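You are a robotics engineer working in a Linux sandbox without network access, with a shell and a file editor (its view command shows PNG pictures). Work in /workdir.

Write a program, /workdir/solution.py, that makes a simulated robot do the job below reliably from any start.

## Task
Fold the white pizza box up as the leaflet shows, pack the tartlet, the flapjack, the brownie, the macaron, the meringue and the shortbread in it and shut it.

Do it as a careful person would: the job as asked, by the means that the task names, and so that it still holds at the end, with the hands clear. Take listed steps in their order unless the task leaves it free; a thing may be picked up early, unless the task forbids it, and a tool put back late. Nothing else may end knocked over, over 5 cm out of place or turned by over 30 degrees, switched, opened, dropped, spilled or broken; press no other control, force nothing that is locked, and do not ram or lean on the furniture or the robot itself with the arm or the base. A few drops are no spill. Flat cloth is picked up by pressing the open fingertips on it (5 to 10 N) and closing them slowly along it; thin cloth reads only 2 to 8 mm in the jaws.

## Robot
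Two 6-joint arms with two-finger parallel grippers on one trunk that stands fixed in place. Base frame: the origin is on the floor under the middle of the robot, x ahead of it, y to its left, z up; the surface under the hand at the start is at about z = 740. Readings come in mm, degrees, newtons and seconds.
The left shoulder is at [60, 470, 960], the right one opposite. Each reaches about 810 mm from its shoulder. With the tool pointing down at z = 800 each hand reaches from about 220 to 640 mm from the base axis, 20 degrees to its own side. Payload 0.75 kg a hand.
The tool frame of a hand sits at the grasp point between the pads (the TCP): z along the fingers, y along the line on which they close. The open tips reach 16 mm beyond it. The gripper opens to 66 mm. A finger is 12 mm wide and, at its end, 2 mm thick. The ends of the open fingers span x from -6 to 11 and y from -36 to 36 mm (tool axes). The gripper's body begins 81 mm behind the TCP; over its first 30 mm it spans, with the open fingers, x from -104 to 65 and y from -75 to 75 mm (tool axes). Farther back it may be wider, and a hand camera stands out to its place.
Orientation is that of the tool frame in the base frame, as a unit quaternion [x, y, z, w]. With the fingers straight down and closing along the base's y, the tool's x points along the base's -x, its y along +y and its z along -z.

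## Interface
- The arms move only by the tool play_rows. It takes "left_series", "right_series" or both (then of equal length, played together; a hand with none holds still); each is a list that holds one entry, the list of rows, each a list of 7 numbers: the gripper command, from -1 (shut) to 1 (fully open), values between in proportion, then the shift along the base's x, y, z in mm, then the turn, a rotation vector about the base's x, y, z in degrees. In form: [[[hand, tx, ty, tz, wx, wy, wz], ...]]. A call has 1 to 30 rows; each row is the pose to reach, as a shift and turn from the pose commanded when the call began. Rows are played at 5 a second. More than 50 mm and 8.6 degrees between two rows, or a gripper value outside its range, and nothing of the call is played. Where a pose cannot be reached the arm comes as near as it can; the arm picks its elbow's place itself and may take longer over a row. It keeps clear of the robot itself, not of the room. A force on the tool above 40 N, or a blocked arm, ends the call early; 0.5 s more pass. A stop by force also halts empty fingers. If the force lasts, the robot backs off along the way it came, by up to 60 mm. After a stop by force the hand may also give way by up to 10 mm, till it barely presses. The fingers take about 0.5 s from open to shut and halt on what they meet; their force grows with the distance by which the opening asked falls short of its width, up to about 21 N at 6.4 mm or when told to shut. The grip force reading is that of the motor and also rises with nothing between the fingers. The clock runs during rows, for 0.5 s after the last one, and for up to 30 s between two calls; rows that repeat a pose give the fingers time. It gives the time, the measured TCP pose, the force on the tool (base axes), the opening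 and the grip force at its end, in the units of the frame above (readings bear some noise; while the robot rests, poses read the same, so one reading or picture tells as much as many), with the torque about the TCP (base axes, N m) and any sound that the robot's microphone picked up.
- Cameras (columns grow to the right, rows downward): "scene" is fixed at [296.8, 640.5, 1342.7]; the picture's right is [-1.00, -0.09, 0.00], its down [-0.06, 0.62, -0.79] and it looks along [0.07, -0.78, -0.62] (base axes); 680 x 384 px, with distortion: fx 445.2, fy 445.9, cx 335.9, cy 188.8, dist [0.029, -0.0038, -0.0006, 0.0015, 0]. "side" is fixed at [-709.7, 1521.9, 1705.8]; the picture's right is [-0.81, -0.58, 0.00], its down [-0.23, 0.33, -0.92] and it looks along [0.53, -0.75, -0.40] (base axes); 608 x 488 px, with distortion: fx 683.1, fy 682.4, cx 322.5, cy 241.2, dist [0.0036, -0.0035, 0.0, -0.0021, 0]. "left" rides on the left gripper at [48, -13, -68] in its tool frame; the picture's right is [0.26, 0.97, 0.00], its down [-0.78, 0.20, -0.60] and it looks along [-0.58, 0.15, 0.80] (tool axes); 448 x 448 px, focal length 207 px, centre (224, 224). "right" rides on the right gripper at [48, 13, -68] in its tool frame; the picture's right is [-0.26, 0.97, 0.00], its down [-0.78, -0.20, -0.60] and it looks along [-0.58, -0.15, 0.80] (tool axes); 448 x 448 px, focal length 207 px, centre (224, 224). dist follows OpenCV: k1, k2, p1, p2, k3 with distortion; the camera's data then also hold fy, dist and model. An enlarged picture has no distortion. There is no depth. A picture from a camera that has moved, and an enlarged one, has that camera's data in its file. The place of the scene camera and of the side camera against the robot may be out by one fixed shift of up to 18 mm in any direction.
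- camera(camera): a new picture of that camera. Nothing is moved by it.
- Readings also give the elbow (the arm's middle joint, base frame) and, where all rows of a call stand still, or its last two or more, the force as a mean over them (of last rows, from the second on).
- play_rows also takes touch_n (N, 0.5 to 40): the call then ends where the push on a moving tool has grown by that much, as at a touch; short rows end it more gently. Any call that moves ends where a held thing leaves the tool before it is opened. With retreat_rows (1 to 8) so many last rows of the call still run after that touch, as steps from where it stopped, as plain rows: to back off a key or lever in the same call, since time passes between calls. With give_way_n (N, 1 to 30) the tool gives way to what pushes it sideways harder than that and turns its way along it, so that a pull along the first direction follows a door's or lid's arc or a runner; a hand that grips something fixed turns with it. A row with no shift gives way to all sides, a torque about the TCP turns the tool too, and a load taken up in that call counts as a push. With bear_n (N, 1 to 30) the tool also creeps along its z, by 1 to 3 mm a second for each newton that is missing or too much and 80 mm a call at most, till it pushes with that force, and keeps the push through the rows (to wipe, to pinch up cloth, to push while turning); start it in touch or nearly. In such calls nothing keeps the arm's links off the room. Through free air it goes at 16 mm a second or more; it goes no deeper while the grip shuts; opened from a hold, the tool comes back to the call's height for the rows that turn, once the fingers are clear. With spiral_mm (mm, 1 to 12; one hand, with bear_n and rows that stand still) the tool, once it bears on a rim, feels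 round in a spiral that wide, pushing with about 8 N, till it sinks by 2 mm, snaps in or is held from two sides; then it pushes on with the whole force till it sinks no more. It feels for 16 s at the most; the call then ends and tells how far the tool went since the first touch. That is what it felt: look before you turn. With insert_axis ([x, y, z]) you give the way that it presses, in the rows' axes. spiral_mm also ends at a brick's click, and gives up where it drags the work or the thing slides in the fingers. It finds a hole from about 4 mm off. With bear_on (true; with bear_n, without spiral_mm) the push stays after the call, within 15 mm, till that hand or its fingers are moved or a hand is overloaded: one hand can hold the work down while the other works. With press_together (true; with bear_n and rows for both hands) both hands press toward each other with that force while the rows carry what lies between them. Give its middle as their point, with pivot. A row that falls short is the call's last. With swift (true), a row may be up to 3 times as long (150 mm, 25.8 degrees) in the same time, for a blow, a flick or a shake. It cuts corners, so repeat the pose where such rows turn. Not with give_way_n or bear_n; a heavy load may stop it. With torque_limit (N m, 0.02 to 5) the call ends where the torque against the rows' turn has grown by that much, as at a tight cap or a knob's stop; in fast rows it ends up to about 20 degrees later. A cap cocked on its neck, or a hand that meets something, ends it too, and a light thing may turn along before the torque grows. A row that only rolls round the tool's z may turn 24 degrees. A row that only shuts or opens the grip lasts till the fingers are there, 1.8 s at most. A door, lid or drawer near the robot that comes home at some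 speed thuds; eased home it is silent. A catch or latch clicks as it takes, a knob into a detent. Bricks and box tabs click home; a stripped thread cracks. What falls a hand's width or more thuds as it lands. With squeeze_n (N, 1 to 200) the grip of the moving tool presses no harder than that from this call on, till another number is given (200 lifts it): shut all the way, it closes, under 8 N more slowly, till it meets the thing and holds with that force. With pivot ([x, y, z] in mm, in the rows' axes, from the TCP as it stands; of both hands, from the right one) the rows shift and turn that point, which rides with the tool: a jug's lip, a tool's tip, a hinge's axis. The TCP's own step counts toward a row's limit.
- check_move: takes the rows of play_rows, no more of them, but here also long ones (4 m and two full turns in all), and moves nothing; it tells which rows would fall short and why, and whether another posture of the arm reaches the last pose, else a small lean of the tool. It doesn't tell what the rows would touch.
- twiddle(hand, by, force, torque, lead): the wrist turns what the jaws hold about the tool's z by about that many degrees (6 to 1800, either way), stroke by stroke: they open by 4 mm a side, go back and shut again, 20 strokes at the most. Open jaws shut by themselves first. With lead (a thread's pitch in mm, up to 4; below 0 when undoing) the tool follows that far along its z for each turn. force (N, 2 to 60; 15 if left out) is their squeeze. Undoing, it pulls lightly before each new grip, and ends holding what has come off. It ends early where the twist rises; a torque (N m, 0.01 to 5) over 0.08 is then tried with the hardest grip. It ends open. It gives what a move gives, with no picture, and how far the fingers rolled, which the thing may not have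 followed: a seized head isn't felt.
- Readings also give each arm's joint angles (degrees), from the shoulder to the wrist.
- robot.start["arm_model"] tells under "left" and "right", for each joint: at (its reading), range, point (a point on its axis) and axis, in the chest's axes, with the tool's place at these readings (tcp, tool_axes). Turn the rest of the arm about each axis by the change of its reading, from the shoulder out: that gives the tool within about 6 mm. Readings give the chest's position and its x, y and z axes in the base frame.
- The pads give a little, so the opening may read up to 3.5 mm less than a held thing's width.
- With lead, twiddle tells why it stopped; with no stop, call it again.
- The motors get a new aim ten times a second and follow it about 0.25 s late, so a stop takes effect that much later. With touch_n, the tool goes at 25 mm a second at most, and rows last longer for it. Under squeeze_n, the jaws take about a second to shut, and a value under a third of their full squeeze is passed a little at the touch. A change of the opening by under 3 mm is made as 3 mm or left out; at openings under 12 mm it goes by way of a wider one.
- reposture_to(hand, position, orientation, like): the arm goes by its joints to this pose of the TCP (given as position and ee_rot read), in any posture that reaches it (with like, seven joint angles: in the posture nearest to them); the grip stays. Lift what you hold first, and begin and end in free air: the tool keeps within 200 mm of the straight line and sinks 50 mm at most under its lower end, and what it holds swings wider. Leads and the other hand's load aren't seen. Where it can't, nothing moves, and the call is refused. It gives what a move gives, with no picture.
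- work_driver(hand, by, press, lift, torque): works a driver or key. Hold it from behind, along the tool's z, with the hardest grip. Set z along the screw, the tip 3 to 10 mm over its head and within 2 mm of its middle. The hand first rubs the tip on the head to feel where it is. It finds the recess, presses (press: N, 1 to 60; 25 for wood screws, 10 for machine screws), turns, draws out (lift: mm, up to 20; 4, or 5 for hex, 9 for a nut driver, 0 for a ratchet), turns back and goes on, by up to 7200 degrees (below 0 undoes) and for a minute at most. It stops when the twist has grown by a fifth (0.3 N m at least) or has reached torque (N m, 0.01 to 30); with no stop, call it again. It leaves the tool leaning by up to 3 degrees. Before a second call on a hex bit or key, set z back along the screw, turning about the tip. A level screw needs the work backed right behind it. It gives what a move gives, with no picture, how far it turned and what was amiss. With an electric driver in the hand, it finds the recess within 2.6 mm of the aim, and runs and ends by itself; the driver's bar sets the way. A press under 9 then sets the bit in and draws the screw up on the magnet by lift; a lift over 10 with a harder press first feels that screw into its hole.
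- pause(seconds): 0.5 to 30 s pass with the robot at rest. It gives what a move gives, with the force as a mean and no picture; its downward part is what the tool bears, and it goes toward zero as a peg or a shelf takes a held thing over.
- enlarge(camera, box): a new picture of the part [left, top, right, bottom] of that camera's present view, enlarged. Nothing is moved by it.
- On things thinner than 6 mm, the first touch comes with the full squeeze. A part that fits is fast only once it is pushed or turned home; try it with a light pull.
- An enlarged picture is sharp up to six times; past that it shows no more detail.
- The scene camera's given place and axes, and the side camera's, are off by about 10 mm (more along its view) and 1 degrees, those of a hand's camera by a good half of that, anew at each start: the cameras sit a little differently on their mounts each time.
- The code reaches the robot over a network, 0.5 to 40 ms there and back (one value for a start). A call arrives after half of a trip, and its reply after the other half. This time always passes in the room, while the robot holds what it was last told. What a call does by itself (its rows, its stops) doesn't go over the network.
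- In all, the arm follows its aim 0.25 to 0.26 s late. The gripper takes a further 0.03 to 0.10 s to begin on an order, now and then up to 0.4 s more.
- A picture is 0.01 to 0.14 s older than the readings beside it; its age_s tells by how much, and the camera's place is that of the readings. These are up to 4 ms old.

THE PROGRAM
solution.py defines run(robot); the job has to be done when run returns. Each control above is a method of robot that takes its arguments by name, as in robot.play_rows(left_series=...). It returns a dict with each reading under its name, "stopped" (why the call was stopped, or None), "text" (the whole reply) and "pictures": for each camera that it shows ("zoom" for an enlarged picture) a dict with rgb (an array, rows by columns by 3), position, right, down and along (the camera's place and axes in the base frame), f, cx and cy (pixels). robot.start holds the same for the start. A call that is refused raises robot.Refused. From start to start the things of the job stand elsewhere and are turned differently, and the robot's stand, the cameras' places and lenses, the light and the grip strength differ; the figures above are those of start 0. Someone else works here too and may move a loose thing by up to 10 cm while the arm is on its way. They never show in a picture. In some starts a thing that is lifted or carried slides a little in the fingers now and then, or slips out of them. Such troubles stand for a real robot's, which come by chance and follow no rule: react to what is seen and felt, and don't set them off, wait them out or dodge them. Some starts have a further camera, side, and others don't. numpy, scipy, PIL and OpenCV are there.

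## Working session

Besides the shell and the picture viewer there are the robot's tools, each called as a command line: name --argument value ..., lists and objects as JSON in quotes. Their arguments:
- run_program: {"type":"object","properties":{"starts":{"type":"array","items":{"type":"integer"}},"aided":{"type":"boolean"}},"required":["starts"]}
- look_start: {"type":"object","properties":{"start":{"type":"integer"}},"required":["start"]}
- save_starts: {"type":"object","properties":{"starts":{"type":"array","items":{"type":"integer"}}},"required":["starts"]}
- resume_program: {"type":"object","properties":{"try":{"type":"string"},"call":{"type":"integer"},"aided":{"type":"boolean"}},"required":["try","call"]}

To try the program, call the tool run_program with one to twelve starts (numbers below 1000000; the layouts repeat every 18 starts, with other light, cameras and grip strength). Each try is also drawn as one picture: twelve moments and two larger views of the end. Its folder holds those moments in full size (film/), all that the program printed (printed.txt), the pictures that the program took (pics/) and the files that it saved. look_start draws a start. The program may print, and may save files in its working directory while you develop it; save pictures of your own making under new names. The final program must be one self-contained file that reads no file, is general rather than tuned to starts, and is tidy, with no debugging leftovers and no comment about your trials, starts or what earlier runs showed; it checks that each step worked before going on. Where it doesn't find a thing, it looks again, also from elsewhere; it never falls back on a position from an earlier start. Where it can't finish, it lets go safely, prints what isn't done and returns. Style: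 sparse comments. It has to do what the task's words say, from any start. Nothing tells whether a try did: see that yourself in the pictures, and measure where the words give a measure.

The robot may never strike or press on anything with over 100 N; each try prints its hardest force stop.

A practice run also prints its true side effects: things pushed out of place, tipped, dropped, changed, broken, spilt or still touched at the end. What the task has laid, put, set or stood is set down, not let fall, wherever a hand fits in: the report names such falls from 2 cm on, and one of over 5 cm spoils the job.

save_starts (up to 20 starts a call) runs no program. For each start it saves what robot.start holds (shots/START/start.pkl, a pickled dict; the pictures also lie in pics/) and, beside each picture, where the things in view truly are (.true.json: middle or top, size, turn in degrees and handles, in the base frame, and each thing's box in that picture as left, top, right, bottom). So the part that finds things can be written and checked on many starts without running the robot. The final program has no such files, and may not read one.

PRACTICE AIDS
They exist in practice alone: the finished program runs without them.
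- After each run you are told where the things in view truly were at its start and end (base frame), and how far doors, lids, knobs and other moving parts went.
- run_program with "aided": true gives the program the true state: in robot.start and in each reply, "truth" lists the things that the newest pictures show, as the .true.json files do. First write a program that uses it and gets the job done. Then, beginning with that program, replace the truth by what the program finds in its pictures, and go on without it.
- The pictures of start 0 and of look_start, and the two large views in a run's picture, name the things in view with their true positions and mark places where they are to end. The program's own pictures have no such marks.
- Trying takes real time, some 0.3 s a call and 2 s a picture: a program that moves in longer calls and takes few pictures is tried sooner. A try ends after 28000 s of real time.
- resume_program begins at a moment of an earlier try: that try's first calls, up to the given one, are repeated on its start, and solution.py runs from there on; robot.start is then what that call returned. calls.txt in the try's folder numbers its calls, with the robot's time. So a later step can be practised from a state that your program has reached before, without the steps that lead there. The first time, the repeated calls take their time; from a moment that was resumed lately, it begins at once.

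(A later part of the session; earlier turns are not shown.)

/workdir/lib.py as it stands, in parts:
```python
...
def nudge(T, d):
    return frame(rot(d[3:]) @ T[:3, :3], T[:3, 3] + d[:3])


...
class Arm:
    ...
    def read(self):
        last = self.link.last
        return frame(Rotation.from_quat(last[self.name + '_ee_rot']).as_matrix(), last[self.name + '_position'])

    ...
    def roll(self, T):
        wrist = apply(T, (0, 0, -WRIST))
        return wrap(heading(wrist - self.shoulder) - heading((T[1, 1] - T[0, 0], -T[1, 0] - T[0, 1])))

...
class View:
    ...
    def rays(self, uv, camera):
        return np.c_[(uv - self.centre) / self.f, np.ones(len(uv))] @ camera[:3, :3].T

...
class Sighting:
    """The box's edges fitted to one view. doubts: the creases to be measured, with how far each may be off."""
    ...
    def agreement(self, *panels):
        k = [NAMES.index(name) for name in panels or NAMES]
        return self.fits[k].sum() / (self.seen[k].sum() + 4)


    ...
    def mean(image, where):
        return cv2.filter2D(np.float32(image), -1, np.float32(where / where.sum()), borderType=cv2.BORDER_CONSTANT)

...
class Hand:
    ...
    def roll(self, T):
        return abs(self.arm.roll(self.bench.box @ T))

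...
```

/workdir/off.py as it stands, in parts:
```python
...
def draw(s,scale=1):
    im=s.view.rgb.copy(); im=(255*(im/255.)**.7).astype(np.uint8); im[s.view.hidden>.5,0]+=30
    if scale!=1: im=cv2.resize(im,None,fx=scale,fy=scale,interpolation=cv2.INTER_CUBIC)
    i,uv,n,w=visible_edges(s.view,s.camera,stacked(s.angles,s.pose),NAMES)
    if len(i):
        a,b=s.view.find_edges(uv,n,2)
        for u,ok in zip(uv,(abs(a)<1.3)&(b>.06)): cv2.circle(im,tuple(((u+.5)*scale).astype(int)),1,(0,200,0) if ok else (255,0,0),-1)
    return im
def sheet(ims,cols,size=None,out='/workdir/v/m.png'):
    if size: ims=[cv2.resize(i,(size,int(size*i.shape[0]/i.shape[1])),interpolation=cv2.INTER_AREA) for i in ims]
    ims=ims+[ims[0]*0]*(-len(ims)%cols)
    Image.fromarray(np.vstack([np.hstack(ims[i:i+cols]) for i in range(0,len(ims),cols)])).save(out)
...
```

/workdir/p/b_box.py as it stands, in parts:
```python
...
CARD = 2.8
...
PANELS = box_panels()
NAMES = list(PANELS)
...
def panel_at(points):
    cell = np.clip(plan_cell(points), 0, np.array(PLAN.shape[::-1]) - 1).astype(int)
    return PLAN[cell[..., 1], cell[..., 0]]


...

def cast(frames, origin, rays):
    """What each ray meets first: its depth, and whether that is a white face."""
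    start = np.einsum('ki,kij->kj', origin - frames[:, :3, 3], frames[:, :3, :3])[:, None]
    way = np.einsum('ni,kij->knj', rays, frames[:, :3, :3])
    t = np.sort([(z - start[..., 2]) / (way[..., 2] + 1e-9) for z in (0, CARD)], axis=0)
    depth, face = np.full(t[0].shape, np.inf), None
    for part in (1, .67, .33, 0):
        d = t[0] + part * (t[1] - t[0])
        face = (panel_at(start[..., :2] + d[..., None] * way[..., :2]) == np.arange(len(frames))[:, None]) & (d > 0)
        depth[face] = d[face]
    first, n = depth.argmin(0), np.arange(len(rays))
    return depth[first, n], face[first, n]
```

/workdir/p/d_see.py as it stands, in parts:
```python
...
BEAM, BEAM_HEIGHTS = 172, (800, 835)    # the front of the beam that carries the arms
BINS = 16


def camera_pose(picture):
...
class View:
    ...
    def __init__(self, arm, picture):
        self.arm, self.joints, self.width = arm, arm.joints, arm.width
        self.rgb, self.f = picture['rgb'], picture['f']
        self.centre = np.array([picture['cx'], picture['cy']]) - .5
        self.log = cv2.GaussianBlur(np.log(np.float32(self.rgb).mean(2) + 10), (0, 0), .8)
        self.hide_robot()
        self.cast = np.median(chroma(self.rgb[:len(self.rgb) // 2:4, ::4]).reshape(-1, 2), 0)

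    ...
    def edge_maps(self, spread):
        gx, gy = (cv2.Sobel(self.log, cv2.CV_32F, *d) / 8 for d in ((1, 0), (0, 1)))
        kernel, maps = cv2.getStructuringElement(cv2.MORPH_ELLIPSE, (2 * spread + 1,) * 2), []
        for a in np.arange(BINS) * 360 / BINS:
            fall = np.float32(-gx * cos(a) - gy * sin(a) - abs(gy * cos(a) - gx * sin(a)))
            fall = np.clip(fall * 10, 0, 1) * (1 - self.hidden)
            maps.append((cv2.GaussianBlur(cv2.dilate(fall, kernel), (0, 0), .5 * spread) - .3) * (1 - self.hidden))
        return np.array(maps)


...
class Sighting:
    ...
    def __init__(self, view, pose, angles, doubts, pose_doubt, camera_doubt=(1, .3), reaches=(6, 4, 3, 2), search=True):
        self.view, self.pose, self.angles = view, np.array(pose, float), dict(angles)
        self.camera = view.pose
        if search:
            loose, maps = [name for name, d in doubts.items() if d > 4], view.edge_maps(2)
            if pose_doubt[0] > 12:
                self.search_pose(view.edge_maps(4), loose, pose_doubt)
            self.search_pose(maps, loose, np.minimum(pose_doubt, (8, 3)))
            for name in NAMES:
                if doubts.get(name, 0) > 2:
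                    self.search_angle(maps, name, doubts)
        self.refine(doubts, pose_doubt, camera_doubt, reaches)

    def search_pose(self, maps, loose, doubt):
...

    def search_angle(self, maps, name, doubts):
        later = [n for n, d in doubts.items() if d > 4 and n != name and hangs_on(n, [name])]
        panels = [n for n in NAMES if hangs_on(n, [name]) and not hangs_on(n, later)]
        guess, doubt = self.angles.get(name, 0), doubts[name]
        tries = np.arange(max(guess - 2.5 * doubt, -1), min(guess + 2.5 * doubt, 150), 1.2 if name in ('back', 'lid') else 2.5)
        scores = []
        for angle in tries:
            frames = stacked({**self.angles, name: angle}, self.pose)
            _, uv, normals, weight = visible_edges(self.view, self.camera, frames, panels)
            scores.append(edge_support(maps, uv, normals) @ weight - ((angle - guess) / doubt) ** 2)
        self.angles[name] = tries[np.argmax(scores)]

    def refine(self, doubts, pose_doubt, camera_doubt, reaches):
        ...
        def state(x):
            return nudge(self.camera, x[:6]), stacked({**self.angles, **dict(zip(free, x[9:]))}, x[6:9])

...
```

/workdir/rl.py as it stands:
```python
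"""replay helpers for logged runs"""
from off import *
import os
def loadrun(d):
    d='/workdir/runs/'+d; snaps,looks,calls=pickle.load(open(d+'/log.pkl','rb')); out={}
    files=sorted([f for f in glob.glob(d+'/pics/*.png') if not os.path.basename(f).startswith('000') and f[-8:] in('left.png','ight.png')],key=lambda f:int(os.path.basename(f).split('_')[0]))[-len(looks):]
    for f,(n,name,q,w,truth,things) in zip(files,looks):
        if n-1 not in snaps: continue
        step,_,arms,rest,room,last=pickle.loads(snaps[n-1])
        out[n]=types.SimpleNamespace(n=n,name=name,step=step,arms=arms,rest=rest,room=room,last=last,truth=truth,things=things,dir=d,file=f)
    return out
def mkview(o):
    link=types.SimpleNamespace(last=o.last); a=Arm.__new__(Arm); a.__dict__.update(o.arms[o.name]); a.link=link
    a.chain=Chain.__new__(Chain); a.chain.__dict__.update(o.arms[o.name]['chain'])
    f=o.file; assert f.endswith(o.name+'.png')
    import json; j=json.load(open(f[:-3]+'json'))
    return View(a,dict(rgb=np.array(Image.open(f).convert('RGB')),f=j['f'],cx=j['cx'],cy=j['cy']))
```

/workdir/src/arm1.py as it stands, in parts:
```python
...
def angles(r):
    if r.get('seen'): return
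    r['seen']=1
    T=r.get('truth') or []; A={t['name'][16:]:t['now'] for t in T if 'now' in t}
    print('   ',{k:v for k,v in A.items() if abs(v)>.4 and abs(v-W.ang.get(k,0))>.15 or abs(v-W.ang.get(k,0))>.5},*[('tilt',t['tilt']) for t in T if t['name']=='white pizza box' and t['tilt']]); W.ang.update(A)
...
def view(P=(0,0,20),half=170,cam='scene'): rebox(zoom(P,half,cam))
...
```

View /workdir/v/m.png

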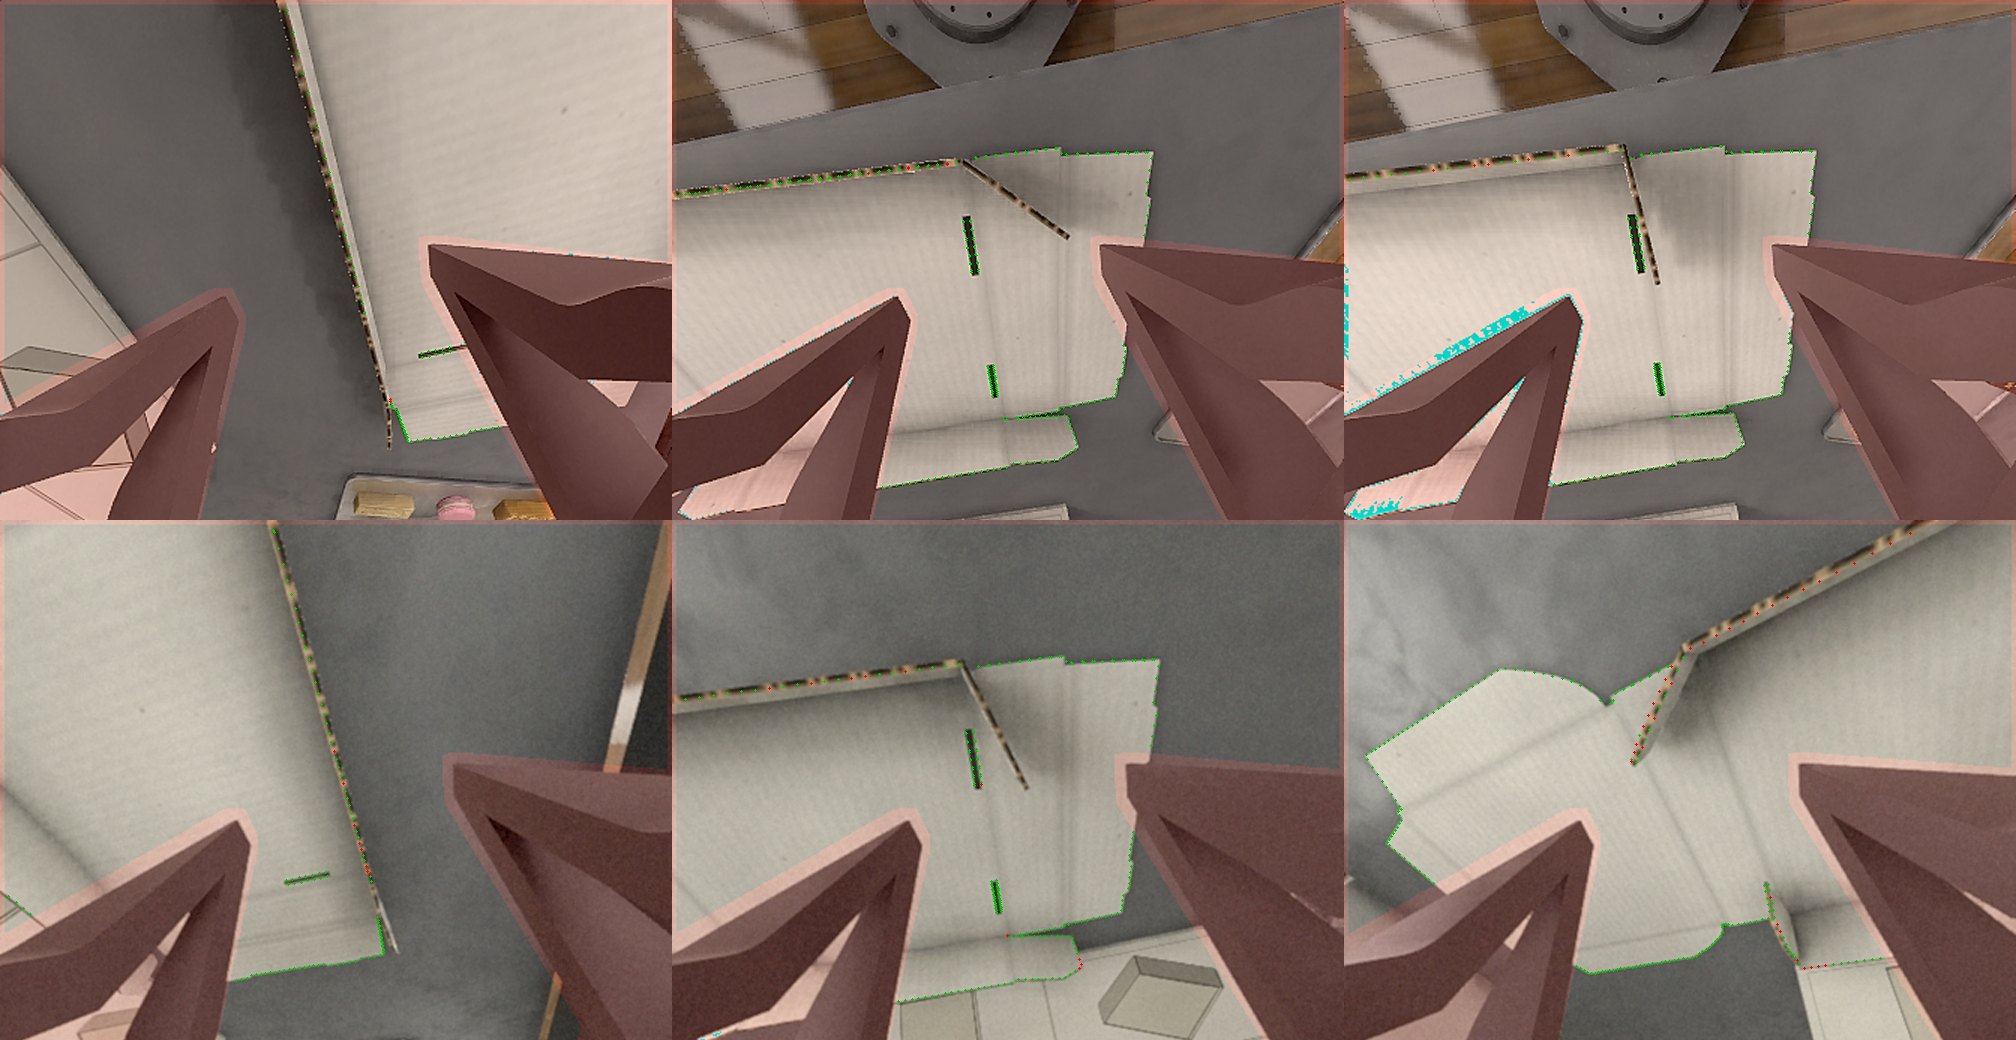

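```bash
cd /workdir; python3 - <<'E'
s=open('p/b_box.py').read()
i=s.index('def cast(')
s=s[:i]+'''def panel_bounds(outline):
    """The planes (normal, distance) round a panel: its two faces, then the sides of its convex hull."""
    hull = cv2.convexHull(np.float32(outline))[:, 0]
    ways = np.roll(hull, -1, 0) - hull
    normals = np.c_[ways[:, 1], -ways[:, 0]] / np.linalg.norm(ways, axis=1)[:, None]
    sides = [(*n, 0, n @ p) for n, p in zip(normals, hull)]
    return [(0, 0, -1, 0), (0, 0, 1, CARD)] + (2 * sides)[:8]


BOUNDS = np.array([panel_bounds(PANELS[name][3]) for name in NAMES], np.float32)


def cast(frames, origin, rays):
    """What each ray meets first: its depth, and whether that is a white face."""
    start = np.einsum('ki,kij->kj', origin - frames[:, :3, 3], frames[:, :3, :3])
    room = BOUNDS[..., 3] - np.einsum('kpi,ki->kp', BOUNDS[..., :3], start)
    rate = np.float32(BOUNDS[..., :3] @ frames[:, :3, :3].transpose(0, 2, 1)) @ np.float32(rays.T) + np.float32(1e-12)
    t = np.float32(room[..., None]) / rate
    entries = np.where(rate < 0, t, -np.inf)
    entry = entries.max(1)
    depth = np.where((entry > 0) & (entry < np.where(rate > 0, t, np.inf).min(1)), entry, np.inf)
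    first, n = depth.argmin(0), np.arange(len(rays))
    depth = depth[first, n]
    point = start[first] + np.minimum(depth, 1e4)[:, None] * np.einsum('ni,nij->nj', rays, frames[first, :3, :3])
    card = panel_at(point[:, :2]) >= 0
    face = entries[first, :, n].argmax(1) < 2
    return np.where(face & ~card, np.inf, depth), face & card & np.isfinite(depth)
'''
open('p/b_box.py','w').write(s)
E
cat > t11.py <<'E'
from rl import *
rng=np.random.default_rng(0); bad=[]; errs=[]; ags=[]; t0=time.time()
for d in sys.argv[1:]:
    for n,o in loadrun(d).items():
        if o.step<1 or not o.truth: continue
        v=mkview(o); tr={**o.rest['angles'],**o.truth}
        ref=Sighting(v,o.rest['pose'],tr,{k:1.5 for k in tr if abs(tr[k])>3},(10,3))
        doubts={k:(x if x>4 else 1.5) for k,x in o.rest['doubts'].items()}
        doubts.update({k:3 for k in tr if 'ear' in k and k not in doubts and tr[k.split()[0]+' wall']>45})
        g={k:a+(rng.normal()*.8*doubts[k] if k in doubts else 0) for k,a in tr.items()}
        s=Sighting(v,ref.pose+rng.normal(size=3)*(5,5,1.5),g,doubts,(8,3)); ags.append(s.agreement())
        for k in doubts:
            if doubts[k]>4:
                e=s.angles[k]-tr[k]; errs.append((e,s.doubt[k]))
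                if abs(e)>2.5 or s.doubt[k]>3: print(d,n,k,'%.1f guess %.1f true %.1f ~%.1f ag %.2f'%(s.angles[k],g[k],tr[k],s.doubt[k],s.agreement())); bad.append(s)
        if abs(s.pose-ref.pose).max()>1.5 or s.agreement()<.7: print(d,n,'pose',s.pose-ref.pose,'ag %.2f %.2f'%(s.agreement(),ref.agreement())); bad.append(s)
errs=np.array(errs); print(len(errs),'median',np.median(abs(errs[:,0])),'ag',np.percentile(ags,[0,10,50])*100,'t/look',(time.time()-t0)/len(ags))
if bad: sheet([draw(s,1.5)[:520] for s in bad[:6]],3)
E
python3 t11.py 086_start0 086_start13 086_start4
```

```text
086_start0 171 near wall 84.1 guess 76.4 true 80.1 ~1.1 ag 0.73Traceback (most recent call last):
  File "/workdir/t11.py", line 11, in <module>
    s=Sighting(v,ref.pose+rng.normal(size=3)*(5,5,1.5),g,doubts,(8,3)); ags.append(s.agreement())
  File "/workdir/lib.py", line 606, in __init__
    self.search_angle(maps, name, doubts)
    ~~~~~~~~~~~~~~~~~^^^^^^^^^^^^^^^^^^^^
  File "/workdir/lib.py", line 640, in search_angle
    self.angles[name] = tries[np.argmax(scores)]
                              ~~~~~~~~~^^^^^^^^
    return _wrapfunc(a, 'argmax', axis=axis, out=out, **kwds)
    return _wrapit(obj, method, *args, **kwds)
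    result = getattr(arr, method)(*args, **kwds)
ValueError: attempt to get argmax of an empty sequence
```

```bash
cd /workdir; python3 - <<'E'
s=open('p/d_see.py').read()
a="""        tries = np.arange(max(guess - 2.5 * doubt, -1), min(guess + 2.5 * doubt, 150), 1.2 if name in ('back', 'lid') else 2.5)
"""
b="""        span = np.clip(guess + np.array([-2.5, 2.5]) * doubt, -50 if 'ear' in name else -2, 150)
        tries = np.arange(span[0], span[1] + 1, 1.2 if name in ('back', 'lid') else 2.5)
"""
assert a in s; open('p/d_see.py','w').write(s.replace(a,b))
E
python3 t11.py 086_start0 086_start13 086_start4
```

```text
086_start0 171 near wall 84.1 guess 76.4 true 80.1 ~1.2 ag 0.72
086_start0 287 pose [ 2.7  3.6 -3. ] ag 0.53 0.96
086_start0 301 far wall 97.5 guess 88.1 true 87.0 ~0.6 ag 0.49
086_start0 301 pose [ 2.7 -0.9  0.7] ag 0.49 0.89
086_start0 359 near front ear 94.0 guess 101.8 true 89.9 ~1.0 ag 0.89
086_start13 97 far wall 12.2 guess 21.3 true 18.7 ~3.6 ag 0.91
086_start13 432 near back ear 40.0 guess 15.6 true 37.3 ~0.8 ag 0.90
086_start4 214 far wall 4.6 guess 7.3 true 1.8 ~2.1 ag 0.98
086_start4 245 far wall 2.6 guess 23.4 true 26.1 ~3.5 ag 0.83
086_start4 245 pose [-1.1  1.5 -0.2] ag 0.83 0.84
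84 median 0.569679395050418 ag [49.4 86.3 93.2] t/look 0.2726980769445026
```

View /workdir/v/m.png

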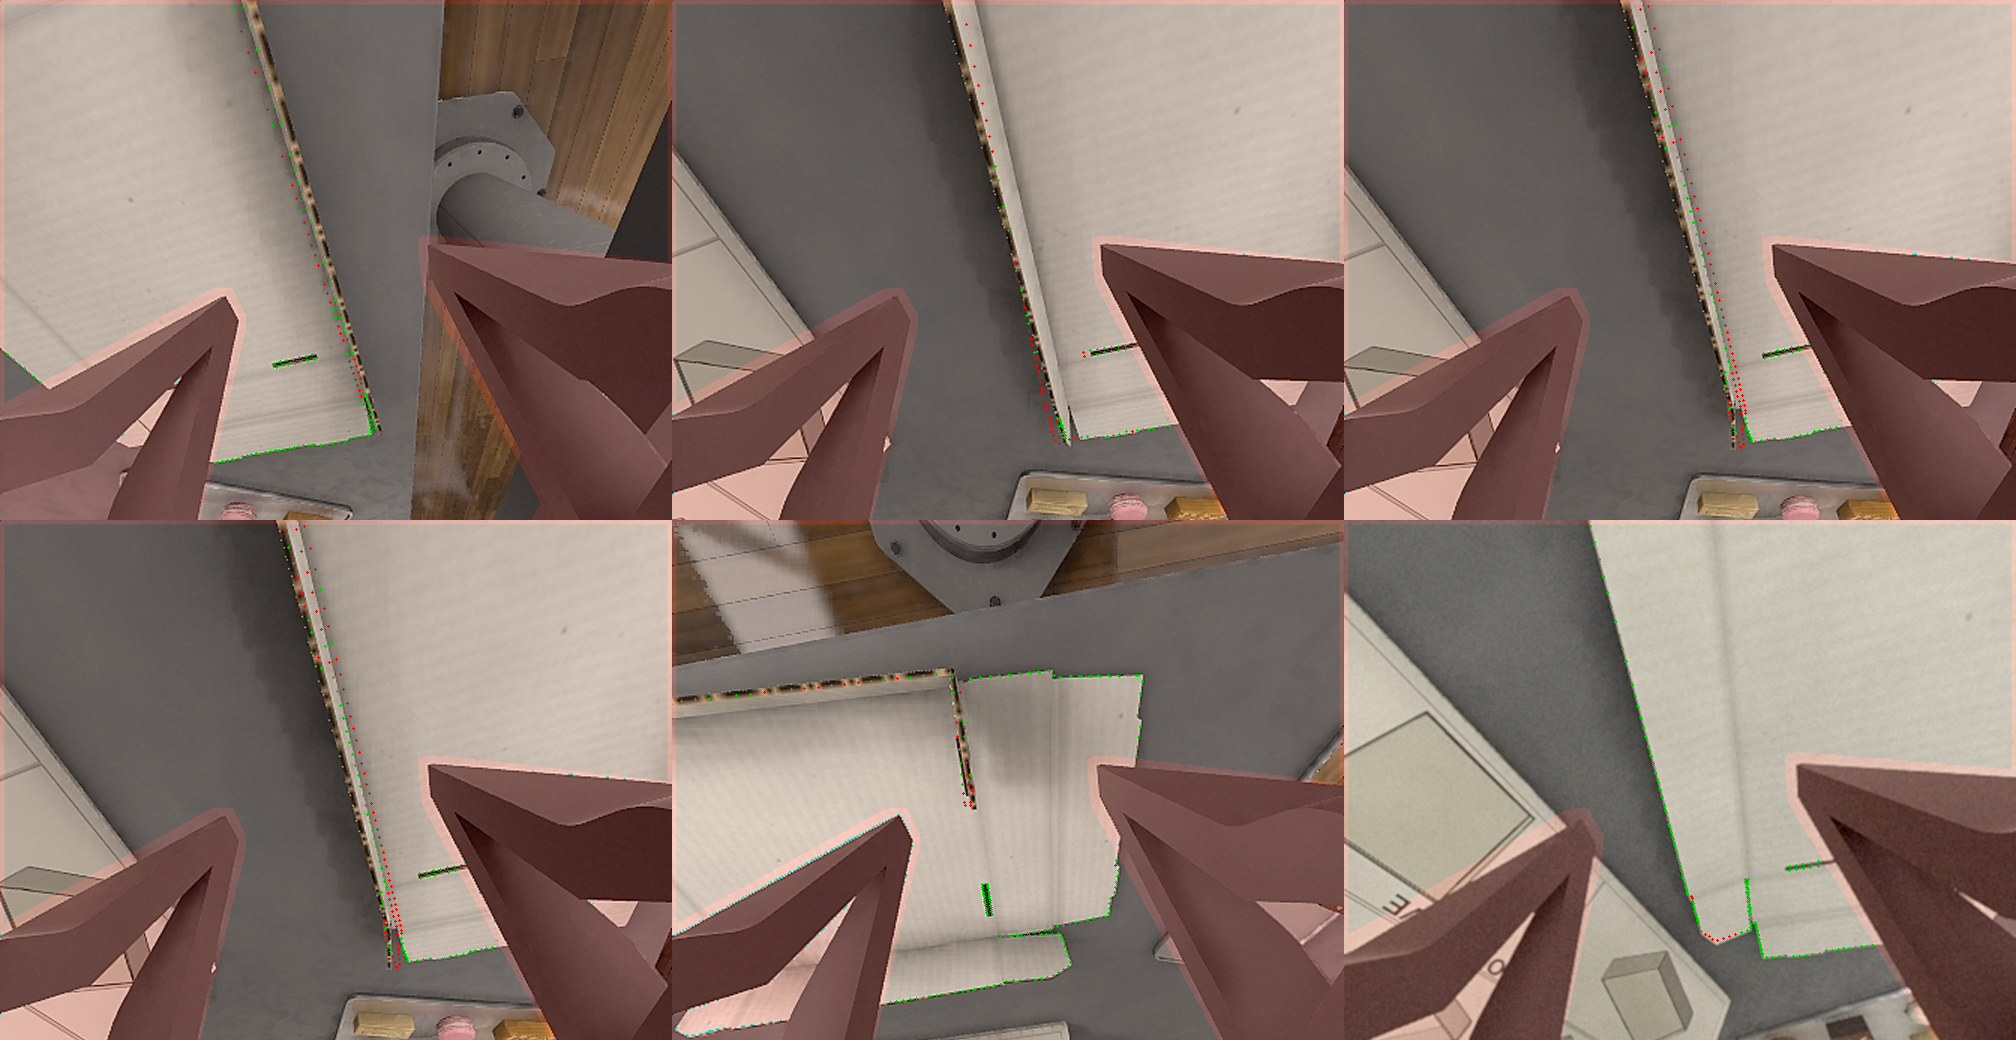

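```bash
cd /workdir; python3 - <<'E'
s=open('p/d_see.py').read()
def sub(a,b):
    global s
    assert a in s,a; s=s.replace(a,b)
sub("np.log(np.float32(self.rgb).mean(2) + 10), (0, 0), .8)","np.log(np.float32(self.rgb) @ np.float32([.1, .35, .55]) + 10), (0, 0), .8)")
sub("fall = np.clip(fall * 10, 0, 1) * (1 - self.hidden)","fall = np.clip(fall * GAIN - .1, 0, 1) * (1 - self.hidden)")
sub("BINS = 16\n","BINS = 16\nGAIN = 7\n")
sub("""            for name in NAMES:
                if doubts.get(name, 0) > 2:
                    self.search_angle(maps, name, doubts)
        self.refine(doubts, pose_doubt, camera_doubt, reaches)
""","""            for _ in range(2):
                for name in NAMES:
                    if doubts.get(name, 0) > 2:
                        self.search_angle(maps, name, angles[name], doubts)
                self.refine(doubts, pose_doubt, camera_doubt, reaches)
                if self.agreement() > .92:
                    break
        else:
            self.refine(doubts, pose_doubt, camera_doubt, reaches)
""")
sub("def search_angle(self, maps, name, doubts):","def search_angle(self, maps, name, guess, doubts):")
sub("        guess, doubt = self.angles.get(name, 0), doubts[name]\n","        doubt = doubts[name]\n")
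sub("            return nudge(self.camera, x[:6]), stacked","            return nudge(view.pose, x[:6]), stacked")
open('p/d_see.py','w').write(s)
E
for g in 10 7 5 3.5; do sed -i "s/^GAIN = .*/GAIN = $g/" p/d_see.py; echo G $g; python3 t11.py 086_start0 086_start13 086_start4; done
```

```text
G 10
086_start0 171 near wall 83.7 guess 76.4 true 80.1 ~1.2 ag 0.66
086_start0 171 pose [-1.2  1.7  1.7] ag 0.66 0.95
086_start0 287 far wall 82.8 guess 76.3 true 82.3 ~5.5 ag 0.83
086_start0 301 far wall 97.0 guess 88.1 true 87.0 ~0.5 ag 0.55
086_start0 301 pose [ 2.  -0.5  0.3] ag 0.55 0.89
086_start13 97 far wall 12.1 guess 21.3 true 18.7 ~3.5 ag 0.92
086_start13 432 near back ear 39.9 guess 15.6 true 37.3 ~0.8 ag 0.91
086_start4 214 far wall 4.5 guess 7.3 true 1.8 ~2.0 ag 0.98
84 median 0.5571378391941324 ag [55.3 87.9 94.3] t/look 0.3234731469835554
G 7
086_start13 432 near back ear 39.9 guess 15.6 true 37.3 ~0.8 ag 0.91
84 median 0.4990449967629145 ag [73.5 89.3 94.5] t/look 0.3239234553443061
G 5
086_start0 259 far wall -9.3 guess 39.5 true 29.4 ~2.2 ag 0.85
086_start13 383 pose [ 1.8 -0.6  0.6] ag 0.94 0.87
086_start13 432 near back ear 39.9 guess 15.6 true 37.3 ~0.8 ag 0.90
84 median 0.47030772683278865 ag [72.8 89.1 94.4] t/look 0.32600890076349653
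G 3.5
086_start13 383 pose [ 1.8 -0.6  0.6] ag 0.94 0.87
086_start13 432 near back ear 40.5 guess 15.6 true 37.3 ~0.8 ag 0.88
84 median 0.4627194095335634 ag [72.8 89.1 94.5] t/look 0.28742640359061106
```

```bash
cd /workdir; sed -i '/^GAIN = /d; s/fall \* GAIN - .1/fall * 5.5 - .1/' p/d_see.py; head -52 runs/086_start4/printed.txt | cut -c1-170; head -30 runs/086_start13/printed.txt | cut -c1-170
```

```text
#0 0s == find the box and the pastries
#56 60s   calibrate  (array([ 425., -214.,  189.]), {'edge': 209.5, 'end': -714.49, 'foot': 566.08, 'slant': -0.1, 'span': 13.5})
#64 70s == raise the side walls
#67 72s see r [ 425 -215  190] d [-0.4 -0.8  0.2] ag 0.98/161
#71 76s   feel near wall level 1.2 skew -0.2
#84 94s   bite near wall tilt 25 w 50.8 x -5.2 extra 1
#89 100s see r [ 427 -215  190] d [1.9 0.4 0. ] ag 0.97/190 nwa 11.0~1.8(11.5)
#89 100s MOVE [ 427. -215.  190.] -> [ 410.  -280.   189.6] grip [  0.  -10.    2.8]
#98 110s see r [ 412 -277  189] d [ 1.8  2.8 -0.1] ag 0.97/192
#103 115s   feel near wall level 1.1 skew 0.1
#112 126s   bite near wall tilt 38 w 43.9 x -6.4 extra 4
#117 132s see r [ 420 -278  189] d [ 7.8 -0.5 -0.6] ag 0.91/141 nwa 22.8~1.4(23.2)
#125 144s   bite near wall tilt 38 w 39.9 x -0.6 extra 3
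#130 150s see r [ 425 -277  188] d [ 4.9  0.6 -0.6] ag 0.95/123 nwa 33.6~1.2(33.4)
#139 163s   bite near wall tilt 38 w 2.3 x -0.8 extra 13
#144 169s see r [ 424 -278  188] d [-0.8 -0.7 -0.3] ag 0.89/118 nwa 68.5~0.9(68.9)
#155 189s   overbend near wall top 150 150
#158 191s see r [ 424 -278  188] d [ 0.5  0.1 -0. ] ag 0.89/110 nwa 77.2~0.9(78.2)
#169 211s   overbend near wall top 160 160
#172 214s see r [ 424 -277  188] d [-0.3  0.2  0.1] ag 0.65/125 nwa 89.6~0.4(85.1)
#172 214s MOVE [ 424. -277.  188.] -> [ 390. -270.  180.] grip [103.   0.  30.]
#182 226s see r [ 389 -265  180] d [-0.9  5.3  0.4] ag 0.96/116 nwa 89.6~1.0(85.1)
#186 230s   feel far wall level 1.5 skew -0.0
#195 242s   bite far wall tilt 15 w 34.0 x -37.2 extra -0
#200 247s see r [ 383 -263  179] d [-6.2  1.4 -1.7] ag 0.97/146 nwa 89.6~1.0(84.7) fwa 1.3~1.7(0.2)
#209 259s   bite far wall tilt 15 w 47.2 x -46.3 extra 4
#214 265s see r [ 377 -258  176] d [-5.5  5.5 -2.4] ag 0.97/146 nwa 89.6~1.0(84.5) fwa 3.2~1.9(1.8)
#226 282s   bite far wall tilt 25 w 49.2 x -52.6 extra 10
#231 287s see r [ 364 -251  173] d [-13.3   7.   -3.8] ag 0.97/179 nwa 89.6~1.0(84.3) fwa 14.4~1.7(13.0)
#240 300s   bite far wall tilt 38 w 43.2 x -25.4 extra 9
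#245 306s see r [ 352 -249  171] d [-11.6   1.6  -1.1] ag 0.84/128 nwa 89.6~1.0(84.2) fwa 27.9~1.6(26.1)
#254 320s   bite far wall tilt 38 w 2.3 x -18.5 extra 8
#259 326s see r [ 347 -251  173] d [-5.3 -1.2  1.2] ag 0.96/98 nwa 89.6~1.0(84.1) fwa 68.6~0.9(68.5)
#269 344s   overbend far wall top 150 150
#272 347s see r [ 344 -251  172] d [-3.5 -0.9 -0.3] ag 0.96/100 nwa 89.6~1.0(84.1) fwa 80.0~0.8(80.3)
#283 366s   overbend far wall top 160 160
#289 372s see r [ 334 -251  173] d [-9.9  0.9  1.1] ag 0.71/215 nwa 88.5~0.7(84.0) fwa 81.1~0.9(85.7)
#292 374s see r [ 336 -251  172] d [ 2.5 -0.  -1.6] ag 0.74/103 nwa 88.5~1.0(84.0) fwa 81.8~0.8(85.7)
#303 394s   overbend far wall top 170 170
#306 397s see r [ 328 -252  172] d [-8.6 -0.9 -0.1] ag 0.92/45 nwa 88.5~1.0(84.0) fwa 86.7~7.0(88.5)
#317 417s   overbend far wall top 172 172
#320 419s see r [ 321 -253  173] d [-6.8 -1.4  1.1] ag 0.71/97 nwa 88.5~1.0(83.9) fwa 97.0~6.9(93.0)
#328 433s STOP stopped (right hand): the force on the tool passed its limit at 40 N (the readings are fro
#331 438s   overbend far wall top 172 172
#337 444s see r [ 301 -251  176] d [-19.5   2.2   2.8] ag 0.68/203 nwa 87.9~0.8(83.9) fwa 93.1~0.9(96.4)
#337 444s == fold the ears in
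#337 444s MOVE [ 301. -251.  176.] -> [ 370.  -250.   175.7] grip [-103.    0.   30.]
#347 457s see r [ 376 -247  175] d [ 5.5  2.9 -0.3] ag 0.79/113 nwa 87.9~1.0(83.9)
#351 462s STOP stopped in row 3 (right hand): the force on the tool passed its limit at 47 N (the reading
#357 468s see r [ 376 -247  175] d [ 0.5  0.6 -0.4] ag 0.70/197 nwa 87.6~0.5(78.9) nfea 49.0~25.0(-5.5)
#368 486s see r [ 372 -248  175] d [-3.6 -1.8  0. ] ag 0.80/160 nwa 87.6~1.0(78.9) nfea 70.0~14.0(-5.6)
#379 504s see r [ 374 -252  176] d [ 1.3 -3.7  0.5] ag 0.64/166 nwa 87.6~1.0(78.9) nfea 95.0~14.0(-5.6)
#0 0s == find the box and the pastries
#56 60s   calibrate  (array([ 363., -258.,  169.]), {'edge': 173.5, 'end': -774.6, 'foot': 545.47, 'slant': -0.07, 'span': 1.5})
#61 66s == raise the side walls
#64 69s see r [ 363 -258  169] d [-0.2 -0.  -0. ] ag 0.97/151
#69 74s   feel far wall level -1.2 skew 0.2
#79 86s   bite far wall tilt 21 w 24.7 x -27.3 extra 8
#84 92s see r [ 360 -255  168] d [-2.7  3.  -0.9] ag 0.98/177 fwa 7.8~1.8(6.8)
#92 105s   bite far wall tilt 38 w 44.8 x -23.0 extra 2
#97 111s see r [ 347 -247  165] d [-13.4   8.   -2.9] ag 0.96/174 fwa 18.9~1.7(18.7)
#106 125s   bite far wall tilt 38 w 40.7 x -14.7 extra 3
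#111 130s see r [ 335 -244  163] d [-12.1   2.9  -1.2] ag 0.89/123 fwa 31.0~1.4(29.9)
#120 144s   bite far wall tilt 38 w 31.5 x -11.3 extra 1
#125 150s see r [ 323 -241  163] d [-12.    2.8  -0.4] ag 0.96/107 fwa 43.1~1.1(42.5)
#134 163s   bite far wall tilt 38 w 2.7 x -12.7 extra 1
#139 170s see r [ 318 -239  163] d [-4.8  2.3 -0.1] ag 0.96/104 fwa 68.0~0.9(67.8)
#149 189s   overbend far wall top 150 150
#152 191s see r [ 318 -238  163] d [-0.3  0.4  0.1] ag 0.92/100 fwa 81.3~0.9(81.4)
#162 210s   overbend far wall top 160 160
#165 212s see r [ 316 -238  163] d [-2.1  0.4 -0.4] ag 0.92/56 fwa 84.7~3.9(87.4)
#176 232s   overbend far wall top 167 167
#182 237s see r [ 315 -239  163] d [-0.3 -0.9  0.5] ag 0.79/209 fwa 90.0~0.7(89.9)
#182 237s MOVE [ 315. -239.  163.] -> [ 410. -350.  180.] grip [-103.   55.   30.]
#192 251s see r [ 411 -346  181] d [0.6 3.8 0.6] ag 0.96/118
#197 257s   feel near wall level -1.0 skew -0.0
#205 265s   bite near wall tilt -1 w 45.2 x -7.9 extra 0
#210 270s see r [ 424 -346  181] d [13.6  0.4  0.4] ag 0.98/181 nwa 2.4~1.8(0.6)
#222 286s   bite near wall tilt 25 w 52.8 x -12.8 extra 3
#227 292s see r [ 430 -345  181] d [6.1 1.1 0.4] ag 0.97/186 nwa 12.5~1.8(12.7)
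#235 305s   bite near wall tilt 38 w 44.1 x -9.3 extra 3
#240 310s see r [ 439 -345  181] d [ 9.1 -0.4 -0.2] ag 0.90/133 nwa 24.7~1.4(24.7)
```

```bash
cd /workdir; cut -c1-150 runs/052_start0/printed.txt | head -70; echo; cut -c1-150 runs/053_start0/printed.txt | head -20;  echo; cut -c1-150 runs/057_start0/printed.txt | head -40
```

```text
#298 r drag [ 2 -1  3] e [ 1.8 -0.6  0.5] 0.3 F [-1  5 11] w 63.0 0.7 
    {}
    box [ 366.4 -144.6] -177.5 5
    {}
    box [ 366.4 -144.6] -177.5 5
roll 131.80788186237976
#305 r pin [ 3 23  3] e [ 2.8  3.4 -1.1] 0.5 F [ 3  4 28] w 58.2 0.0 
   [-110    1   27   60] tip [  17 -112   -1] ff [ 0 -7] F [ 0 -3 10] w 59.8
   [-96   1  27  60] tip [ 14 -99   1] ff [ 4 -7] F [  4 -11   9] w 60.8
   [-94   1  27  60] tip [ 14 -99   1] ff [ 8 -5] F [  5 -18  10] w 62.1
   [-86  33  27  60] tip [ 14 -86  37] ff [9 0] F [  2 -13   2] w 61.8
    {'inner wall': 18.1, 'wall top': 25.2, 'front wall': 1.7}
   [-110    8   27   60] tip [  14 -110   10] ff [0 0] F [0 1 2] w 60.2
    {'inner wall': 5.1, 'wall top': 13.2, 'front wall': 0.9}
   [-110    1   27   60] tip [  16 -112    1] ff [ 0 -7] F [ 4 -7 14] w 60.2
   [-96   1  27  60] tip [ 14 -97   1] ff [ 4 -7] F [ 2 -5  5] w 60.2
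   [-94   1  27  60] tip [ 20 -86   2] ff [ 8 -5] F [ 0 -3  0] w 60.2
   [-66   6  27  60] tip [ 17 -61   8] ff [ 6 -2] F [ 3 -6  1] w 60.5
    {'wall top': 24.9, 'inner wall': 11.6, 'front wall': 9.2}
   [-18  44  27  60] tip [ 14 -12  50] ff [5 3] F [ 2 -7 -1] w 60.8
    {'inner wall': 6.7, 'wall top': 16.6, 'front wall': 75.1, 'right front ear': 86.1, 'right side': 79.8, 'left front ear': 84.9}
   [-90  40  27  60] tip [ 16 -90  39] ff [0 0] F [-2  4 -2] w 60.2
    {'wall top': 15.0, 'left side': 75.1, 'front wall': 34.5}
   [-15  76  30   0] tip [ 15 -13  73] ff [3 0] F [ 3 -4  0] w 0.0
   [12 80 30 14] tip [15 14 81] ff [3 0] F [ 2 -5  1] w 13.8
    {'inner wall': 9.4, 'wall top': 21.1, 'front wall': 88.7, 'right front ear': 90.6, 'right side': 78.5, 'left front ear': 92.1}
   [24 74 30 30] tip [15 28 77] ff [ 1 -1] F [ 2 -4  2] w 30.4
    {'inner wall': 14.1, 'wall top': 29.9, 'front wall': 91.8, 'right front ear': 97.7, 'left front ear': 98.8}
   [34 63 30 42] tip [15 38 68] ff [ 0 -2] F [ 2 -2  7] w 42.2
    {'inner wall': 18.4, 'wall top': 43.4, 'front wall': 93.0, 'right front ear': 104.5, 'left front ear': 104.2, 'left side': 78.2}
   [38 50 30 48] tip [15 42 58] ff [-3 -5] F [ 2 -4 13] w 47.0
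    {'wall top': 51.4, 'inner wall': 27.4, 'front wall': 92.4, 'right front ear': 105.4, 'left front ear': 105.6, 'right side': 81.4, 'left side': 81.
   [39 44 28 48] tip [15 33 34] ff [-4 -9] F [ 2 -1  5] w 46.4
    {'wall top': 63.8, 'front wall': 86.5, 'inner wall': 62.8, 'right front ear': 89.2, 'left front ear': 89.2, 'right side': 86.0, 'left side': 86.0}

   [34 34 26 46] tip [15 34 33] ff [-2 -3] F [ 2 -2  6] w 47.4
    {'wall top': 64.6, 'front wall': 86.5, 'inner wall': 61.8, 'right front ear': 89.2, 'left front ear': 89.2, 'right side': 86.1, 'left side': 86.1}
   [32 28 20 42] tip [14 33 29] ff [-2 -3] F [ 2 -2  6] w 42.2
    {'wall top': 64.9, 'front wall': 86.9, 'inner wall': 67.9, 'right side': 86.4, 'left side': 86.3}
   [28 22 14 36] tip [14 30 23] ff [-2 -3] F [ 2 -1  6] w 36.8
    {'inner wall': 78.0, 'front wall': 87.5, 'wall top': 65.1, 'right side': 86.7, 'left side': 86.7}
   [24 16  8 30] tip [14 24 16] ff [-3 -4] F [ 2 -1  4] w 30.7
    {'front wall': 88.2, 'inner wall': 89.6, 'wall top': 65.6, 'right side': 87.1, 'left side': 87.1}
   [20 12  2 24] tip [14 19 10] ff [-3 -3] F [ 2 -2  4] w 24.3
    {'inner wall': 97.3, 'front wall': 88.7, 'wall top': 66.9, 'right side': 87.5, 'left side': 87.5}
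   [14 10  0 18] tip [14 14  8] ff [-3 -3] F [ 2 -1  3] w 19.2
    {'front wall': 89.2, 'inner wall': 103.1, 'wall top': 68.1, 'right side': 87.8, 'left side': 87.8}
    {}
    box [ 366.6 -144.4] -177.5 5

   [11 10  0 12] tip [14 11  7] ff [-2 -3] F [0 2 3] w 12.5
    {'front wall': 89.6, 'inner wall': 106.9, 'wall top': 68.9, 'right side': 88.1, 'left side': 88.1}
   [ 8 10  0  0] tip [14  8  7] ff [-2 -2] F [ 5 -9  5] w 9.0
    {'front wall': 90.0, 'inner wall': 110.5, 'wall top': 69.5, 'right side': 88.3, 'left side': 88.3}
#359 r over [ 69 -58  89] e [ 0.7 -1.5 -0.5] 0.6 F [0 0 1] w 0.0 16.3 
#360 r near [ 61 -93  62] e [-7.4 10.6 -4.1] 2.0 F [2 9 0] w 0.0 16.6 
    {'inner wall': 110.7, 'wall top': 69.3}
#364 r press [ 65 -99  49] e [-3.3  4.8 -5. ] 1.2 F [1 9 6] w 0.0 16.8 
    {}
0.0, 1.0]]
stops so far: 1, the hardest at 40 N
#366 r press [ 65 -99  48] e [-3.3  4.6 -5.6] 1.2 F [ 3 11 14] w 0.0 16.7 
    {'inner wall': 110.5, 'wall top': 69.6}
3, -0.0001, 1.0]]
stops so far: 1, the hardest at 40 N
#368 r press [ 65 -99  48] e [-3.4  4.5 -6. ] 1.3 F [ 2 12 20] w 0.0 16.6 
    {'inner wall': 109.7, 'wall top': 70.4}
3, -0.0001, 1.0]]
stops so far: 1, the hardest at 40 N
#370 r press [ 64 -99  47] e [-3.5  4.5 -6.5] 1.4 F [ 3 12 24] w 0.0 16.0 
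    {'front wall': 89.7, 'inner wall': 104.6, 'wall top': 75.7, 'right side': 88.6, 'left side': 88.6, 'back wall': -1.2} ('tilt', 1)
3, -0.0001, 1.0]]
stops so far: 1, the hardest at 40 N
#372 r press [ 64 -99  47] e [-3.7  4.6 -7.2] 1.5 F [ 4 15 29] w 0.0 16.2  heard: click, click
    {'inner wall': 99.6, 'wall top': 80.9, 'right side': 88.8, 'left side': 88.8, 'back wall': -0.8} ('tilt', 1)
4, -0.0001, 1.0]]
heard: click, click
stops so far: 1, the hardest at 40 N
    {'inner wall': 99.4, 'wall top': 81.1, 'back wall': -0.0}
   [22 10  0 36] tip [14 20  8] ff [0 0] F [-4  7 -1] w 35.8
    {'wall top': 79.7}
    {}
    {}
    box [ 371.  -142.6] -177.9 5
```

```bash
cd /workdir; cut -c1-170 runs/080_start0/printed.txt | grep -v '^    {}' | head -90; cut -c1-170 runs/075_start0/printed.txt | tail -28
```

```text
    box [383.6 -48.4] 179.2 4
#933 l top [   4 -105   49] e [ 3.7 -2.7 -5.3] 0.8 F [ 2 -2 14] w 0.0 16.5 
#938 r push [  2  75 228] e [ 1.6 -0.6  0.9] 0.1 F [ 3  3 -1] w 0.0 16.6 
#939 r push [ -3  33 165] e [-2.9 -0.   1.9] 0.7 F [2 3 1] w 0.0 16.4 
#940 r push [ 2 55 84] e [ 1.6 -0.6  1.5] 0.4 F [ 0 -1  3] w 0.0 16.5 
    {'lid': 57.4, 'back wall': 90.5}
    box [384.  -48.4] 178.9 3
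#942 l up [   1 -101   66] e [ 1.4  1.5 -0.1] 0.3 F [ 0  0 -2] w 0.0 16.0 
#944 r push [-1 48 66] e [-0.7 -0.6 -0.9] 0.3 F [3 4 1] w 0.0 16.0 
    {'lid': 74.8, 'left back ear': 90.1}
    box [384.3 -48.4] 179.2 3
#946 r push [ 0 49 69] e [0.2 0.4 0.3] 0.6 F [ 0  0 -1] w 0.0 16.7 
    {'lid': 72.1}
    box [384.3 -48.4] 179.2 3
#948 l flap [ -3 -99  72] e [-2.6 -4.4 -3.3] 0.5 F [ 1 -4  1] w 0.0 16.0 
    {'lid flap': 103.4, 'back wall': 89.8}
    box [384.3 -48.4] 179.2 3
#952 l flap [  1 -98  62] e [ 1.  -1.1 -1.5] 0.3 F [-1 -1  2] w 0.0 16.3 
#953 r push [-1 47 69] e [-1.  -0.3  6.4] 0.5 F [ 1  5 12] w 0.0 16.8 
    {'lid flap': 94.2, 'lid': 72.7, 'back wall': 90.6, 'left back ear': 90.8}
    box [384.3 -48.4] 179.2 3
#955 r push [ 0 45 55] e [-0.4 -0.9 -2.3] 0.2 F [-2  0  4] w 0.0 16.2 
    {'lid flap': 92.2, 'lid': 87.3, 'back wall': 90.0, 'left back ear': 89.6}
    box [384.  -48.7] 178.9 3
    box [384.  -48.7] 178.9 3
#958 l flap [  1 -94  64] e [1.2 3.7 2.3] 0.5 F [ 0 -1 -2] w 0.0 16.6 
#959 r push [ 0 47 63] e [-0.1 -0.3 -1.1] 0.2 F [-2 -2 -2] w 0.0 16.7 
    {'lid flap': 91.9, 'lid': 87.8}
    box [384.  -49.1] 178.9 3
#961 r push [-1 50 70] e [-0.7  0.5 -0.6] 0.1 F [-3 -3 -1] w 0.0 16.3 
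    box [384.  -49.1] 178.9 3
    box [384.  -49.1] 178.9 3
    box [384.  -49.1] 178.9 3
#966 r press [-1 51 63] e [-0.5  2.5 -3.9] 0.4 F [1 0 0] w 0.0 16.4 
    box [384.  -49.1] 178.9 3
#968 r press [ 1 51 55] e [ 1.   3.5 -7.4] 0.8 F [1 2 1] w 0.0 16.6 
    box [384.  -49.1] 178.9 3
#970 r press [ 1 51 54] e [ 1.   3.8 -7. ] 0.8 F [2 2 5] w 0.0 17.1 
    {'lid': 88.5, 'back wall': 90.1, 'lid flap': 91.4, 'left back ear': 89.8}
    box [384.  -49.1] 178.9 3
    {'lid': 89.1, 'back wall': 90.5, 'lid flap': 91.1, 'right back ear': 103.3, 'left back ear': 90.1}
    box [384.  -48.7] 178.9 3
    {'lid': 89.3, 'lid flap': 90.8, 'back wall': 90.2, 'right back ear': 102.9, 'left back ear': 89.7}
    box [384.  -48.7] 178.9 3
    box [384.  -48.7] 178.9 3
    box [384.  -48.7] 178.9 3
    box [384.  -48.7] 178.9 3
#760 r ear3 [-76  71   7] e [0.9 2.8 1.3] 0.8 F [ 1  2 20] w 29.8 0.3 
    {'left back ear': 143.5}
    {'left back ear': 85.3}
    box [424.1 -78. ] 175.0 5
#771 r over [  3 341  17] e [ 2.6  0.3 -0.8] 0.4 F [ 4  0 22] w 51.5 0.0 
    {'lid flap': 92.2}
#773 r over [  2 337  18] e [ 2.3  1.  -0.1] 0.2 F [ 4  2 24] w 45.4 0.1 
    {'lid flap': 104.7}
#775 r over [  2 333  14] e [ 2.4  0.8 -0.9] 0.4 F [ 2  1 20] w 33.9 0.1 
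    {'lid flap': 120.6}
#777 r over [  2 330  12] e [ 2.2  1.  -0.9] 0.3 F [ 3  2 23] w 26.2 0.0 
    {'lid flap': 135.3}
    {}
    {'lid flap': 78.9}
    box [424. -78.] 175.2 3
#787 l hold [12 -4  1] e [ 2.  -3.5 -4. ] 0.8 F [ 6 -9 24] w 0.0 14.7 
#791 r pinch [  1 361  22] e [ 0.8 -0.5  0.6] 0.3 F [-3  1  0] w 2.2 10.5 
#792 r lift [  0 233 222] e [-0.2  0.8 -1.3] 0.3 F [ 3  3 -2] w 2.2 11.4 
#794 r back [  0 302 166] e [-0.3  0.7 -0.9] 0.3 F [-3 -1  0] w 2.2 11.3 
    {'back wall': 10.8, 'lid flap': 78.2}
#799 r low [  2 399   7] e [ 2.  -0.6  0.7] 0.6 F [4 0 5] w 0.0 15.5 
#800 r under [ -3 339   7] e [-2.9  4.   0.7] 0.7 F [-1  1 -1] w 0.0 16.6 
#801 r push [  3  73 226] e [ 2.5 -0.9 -1. ] 0.3 F [2 3 0] w 0.0 16.3 
#802 r push [ -1  24 209] e [-0.9  3.4  0.3] 0.1 F [ 3  4 -1] w 0.0 16.6 
#804 r back [  1 295 131] e [ 1.3  1.1 -1.7] 0.7 F [0 1 2] w 0.0 16.6 
    {'lid': 11.6}
    box [425.6 -79.3] 175.3 4
roll [np.float64(138.6247750776124), np.float64(-41.37522492238759)]
```

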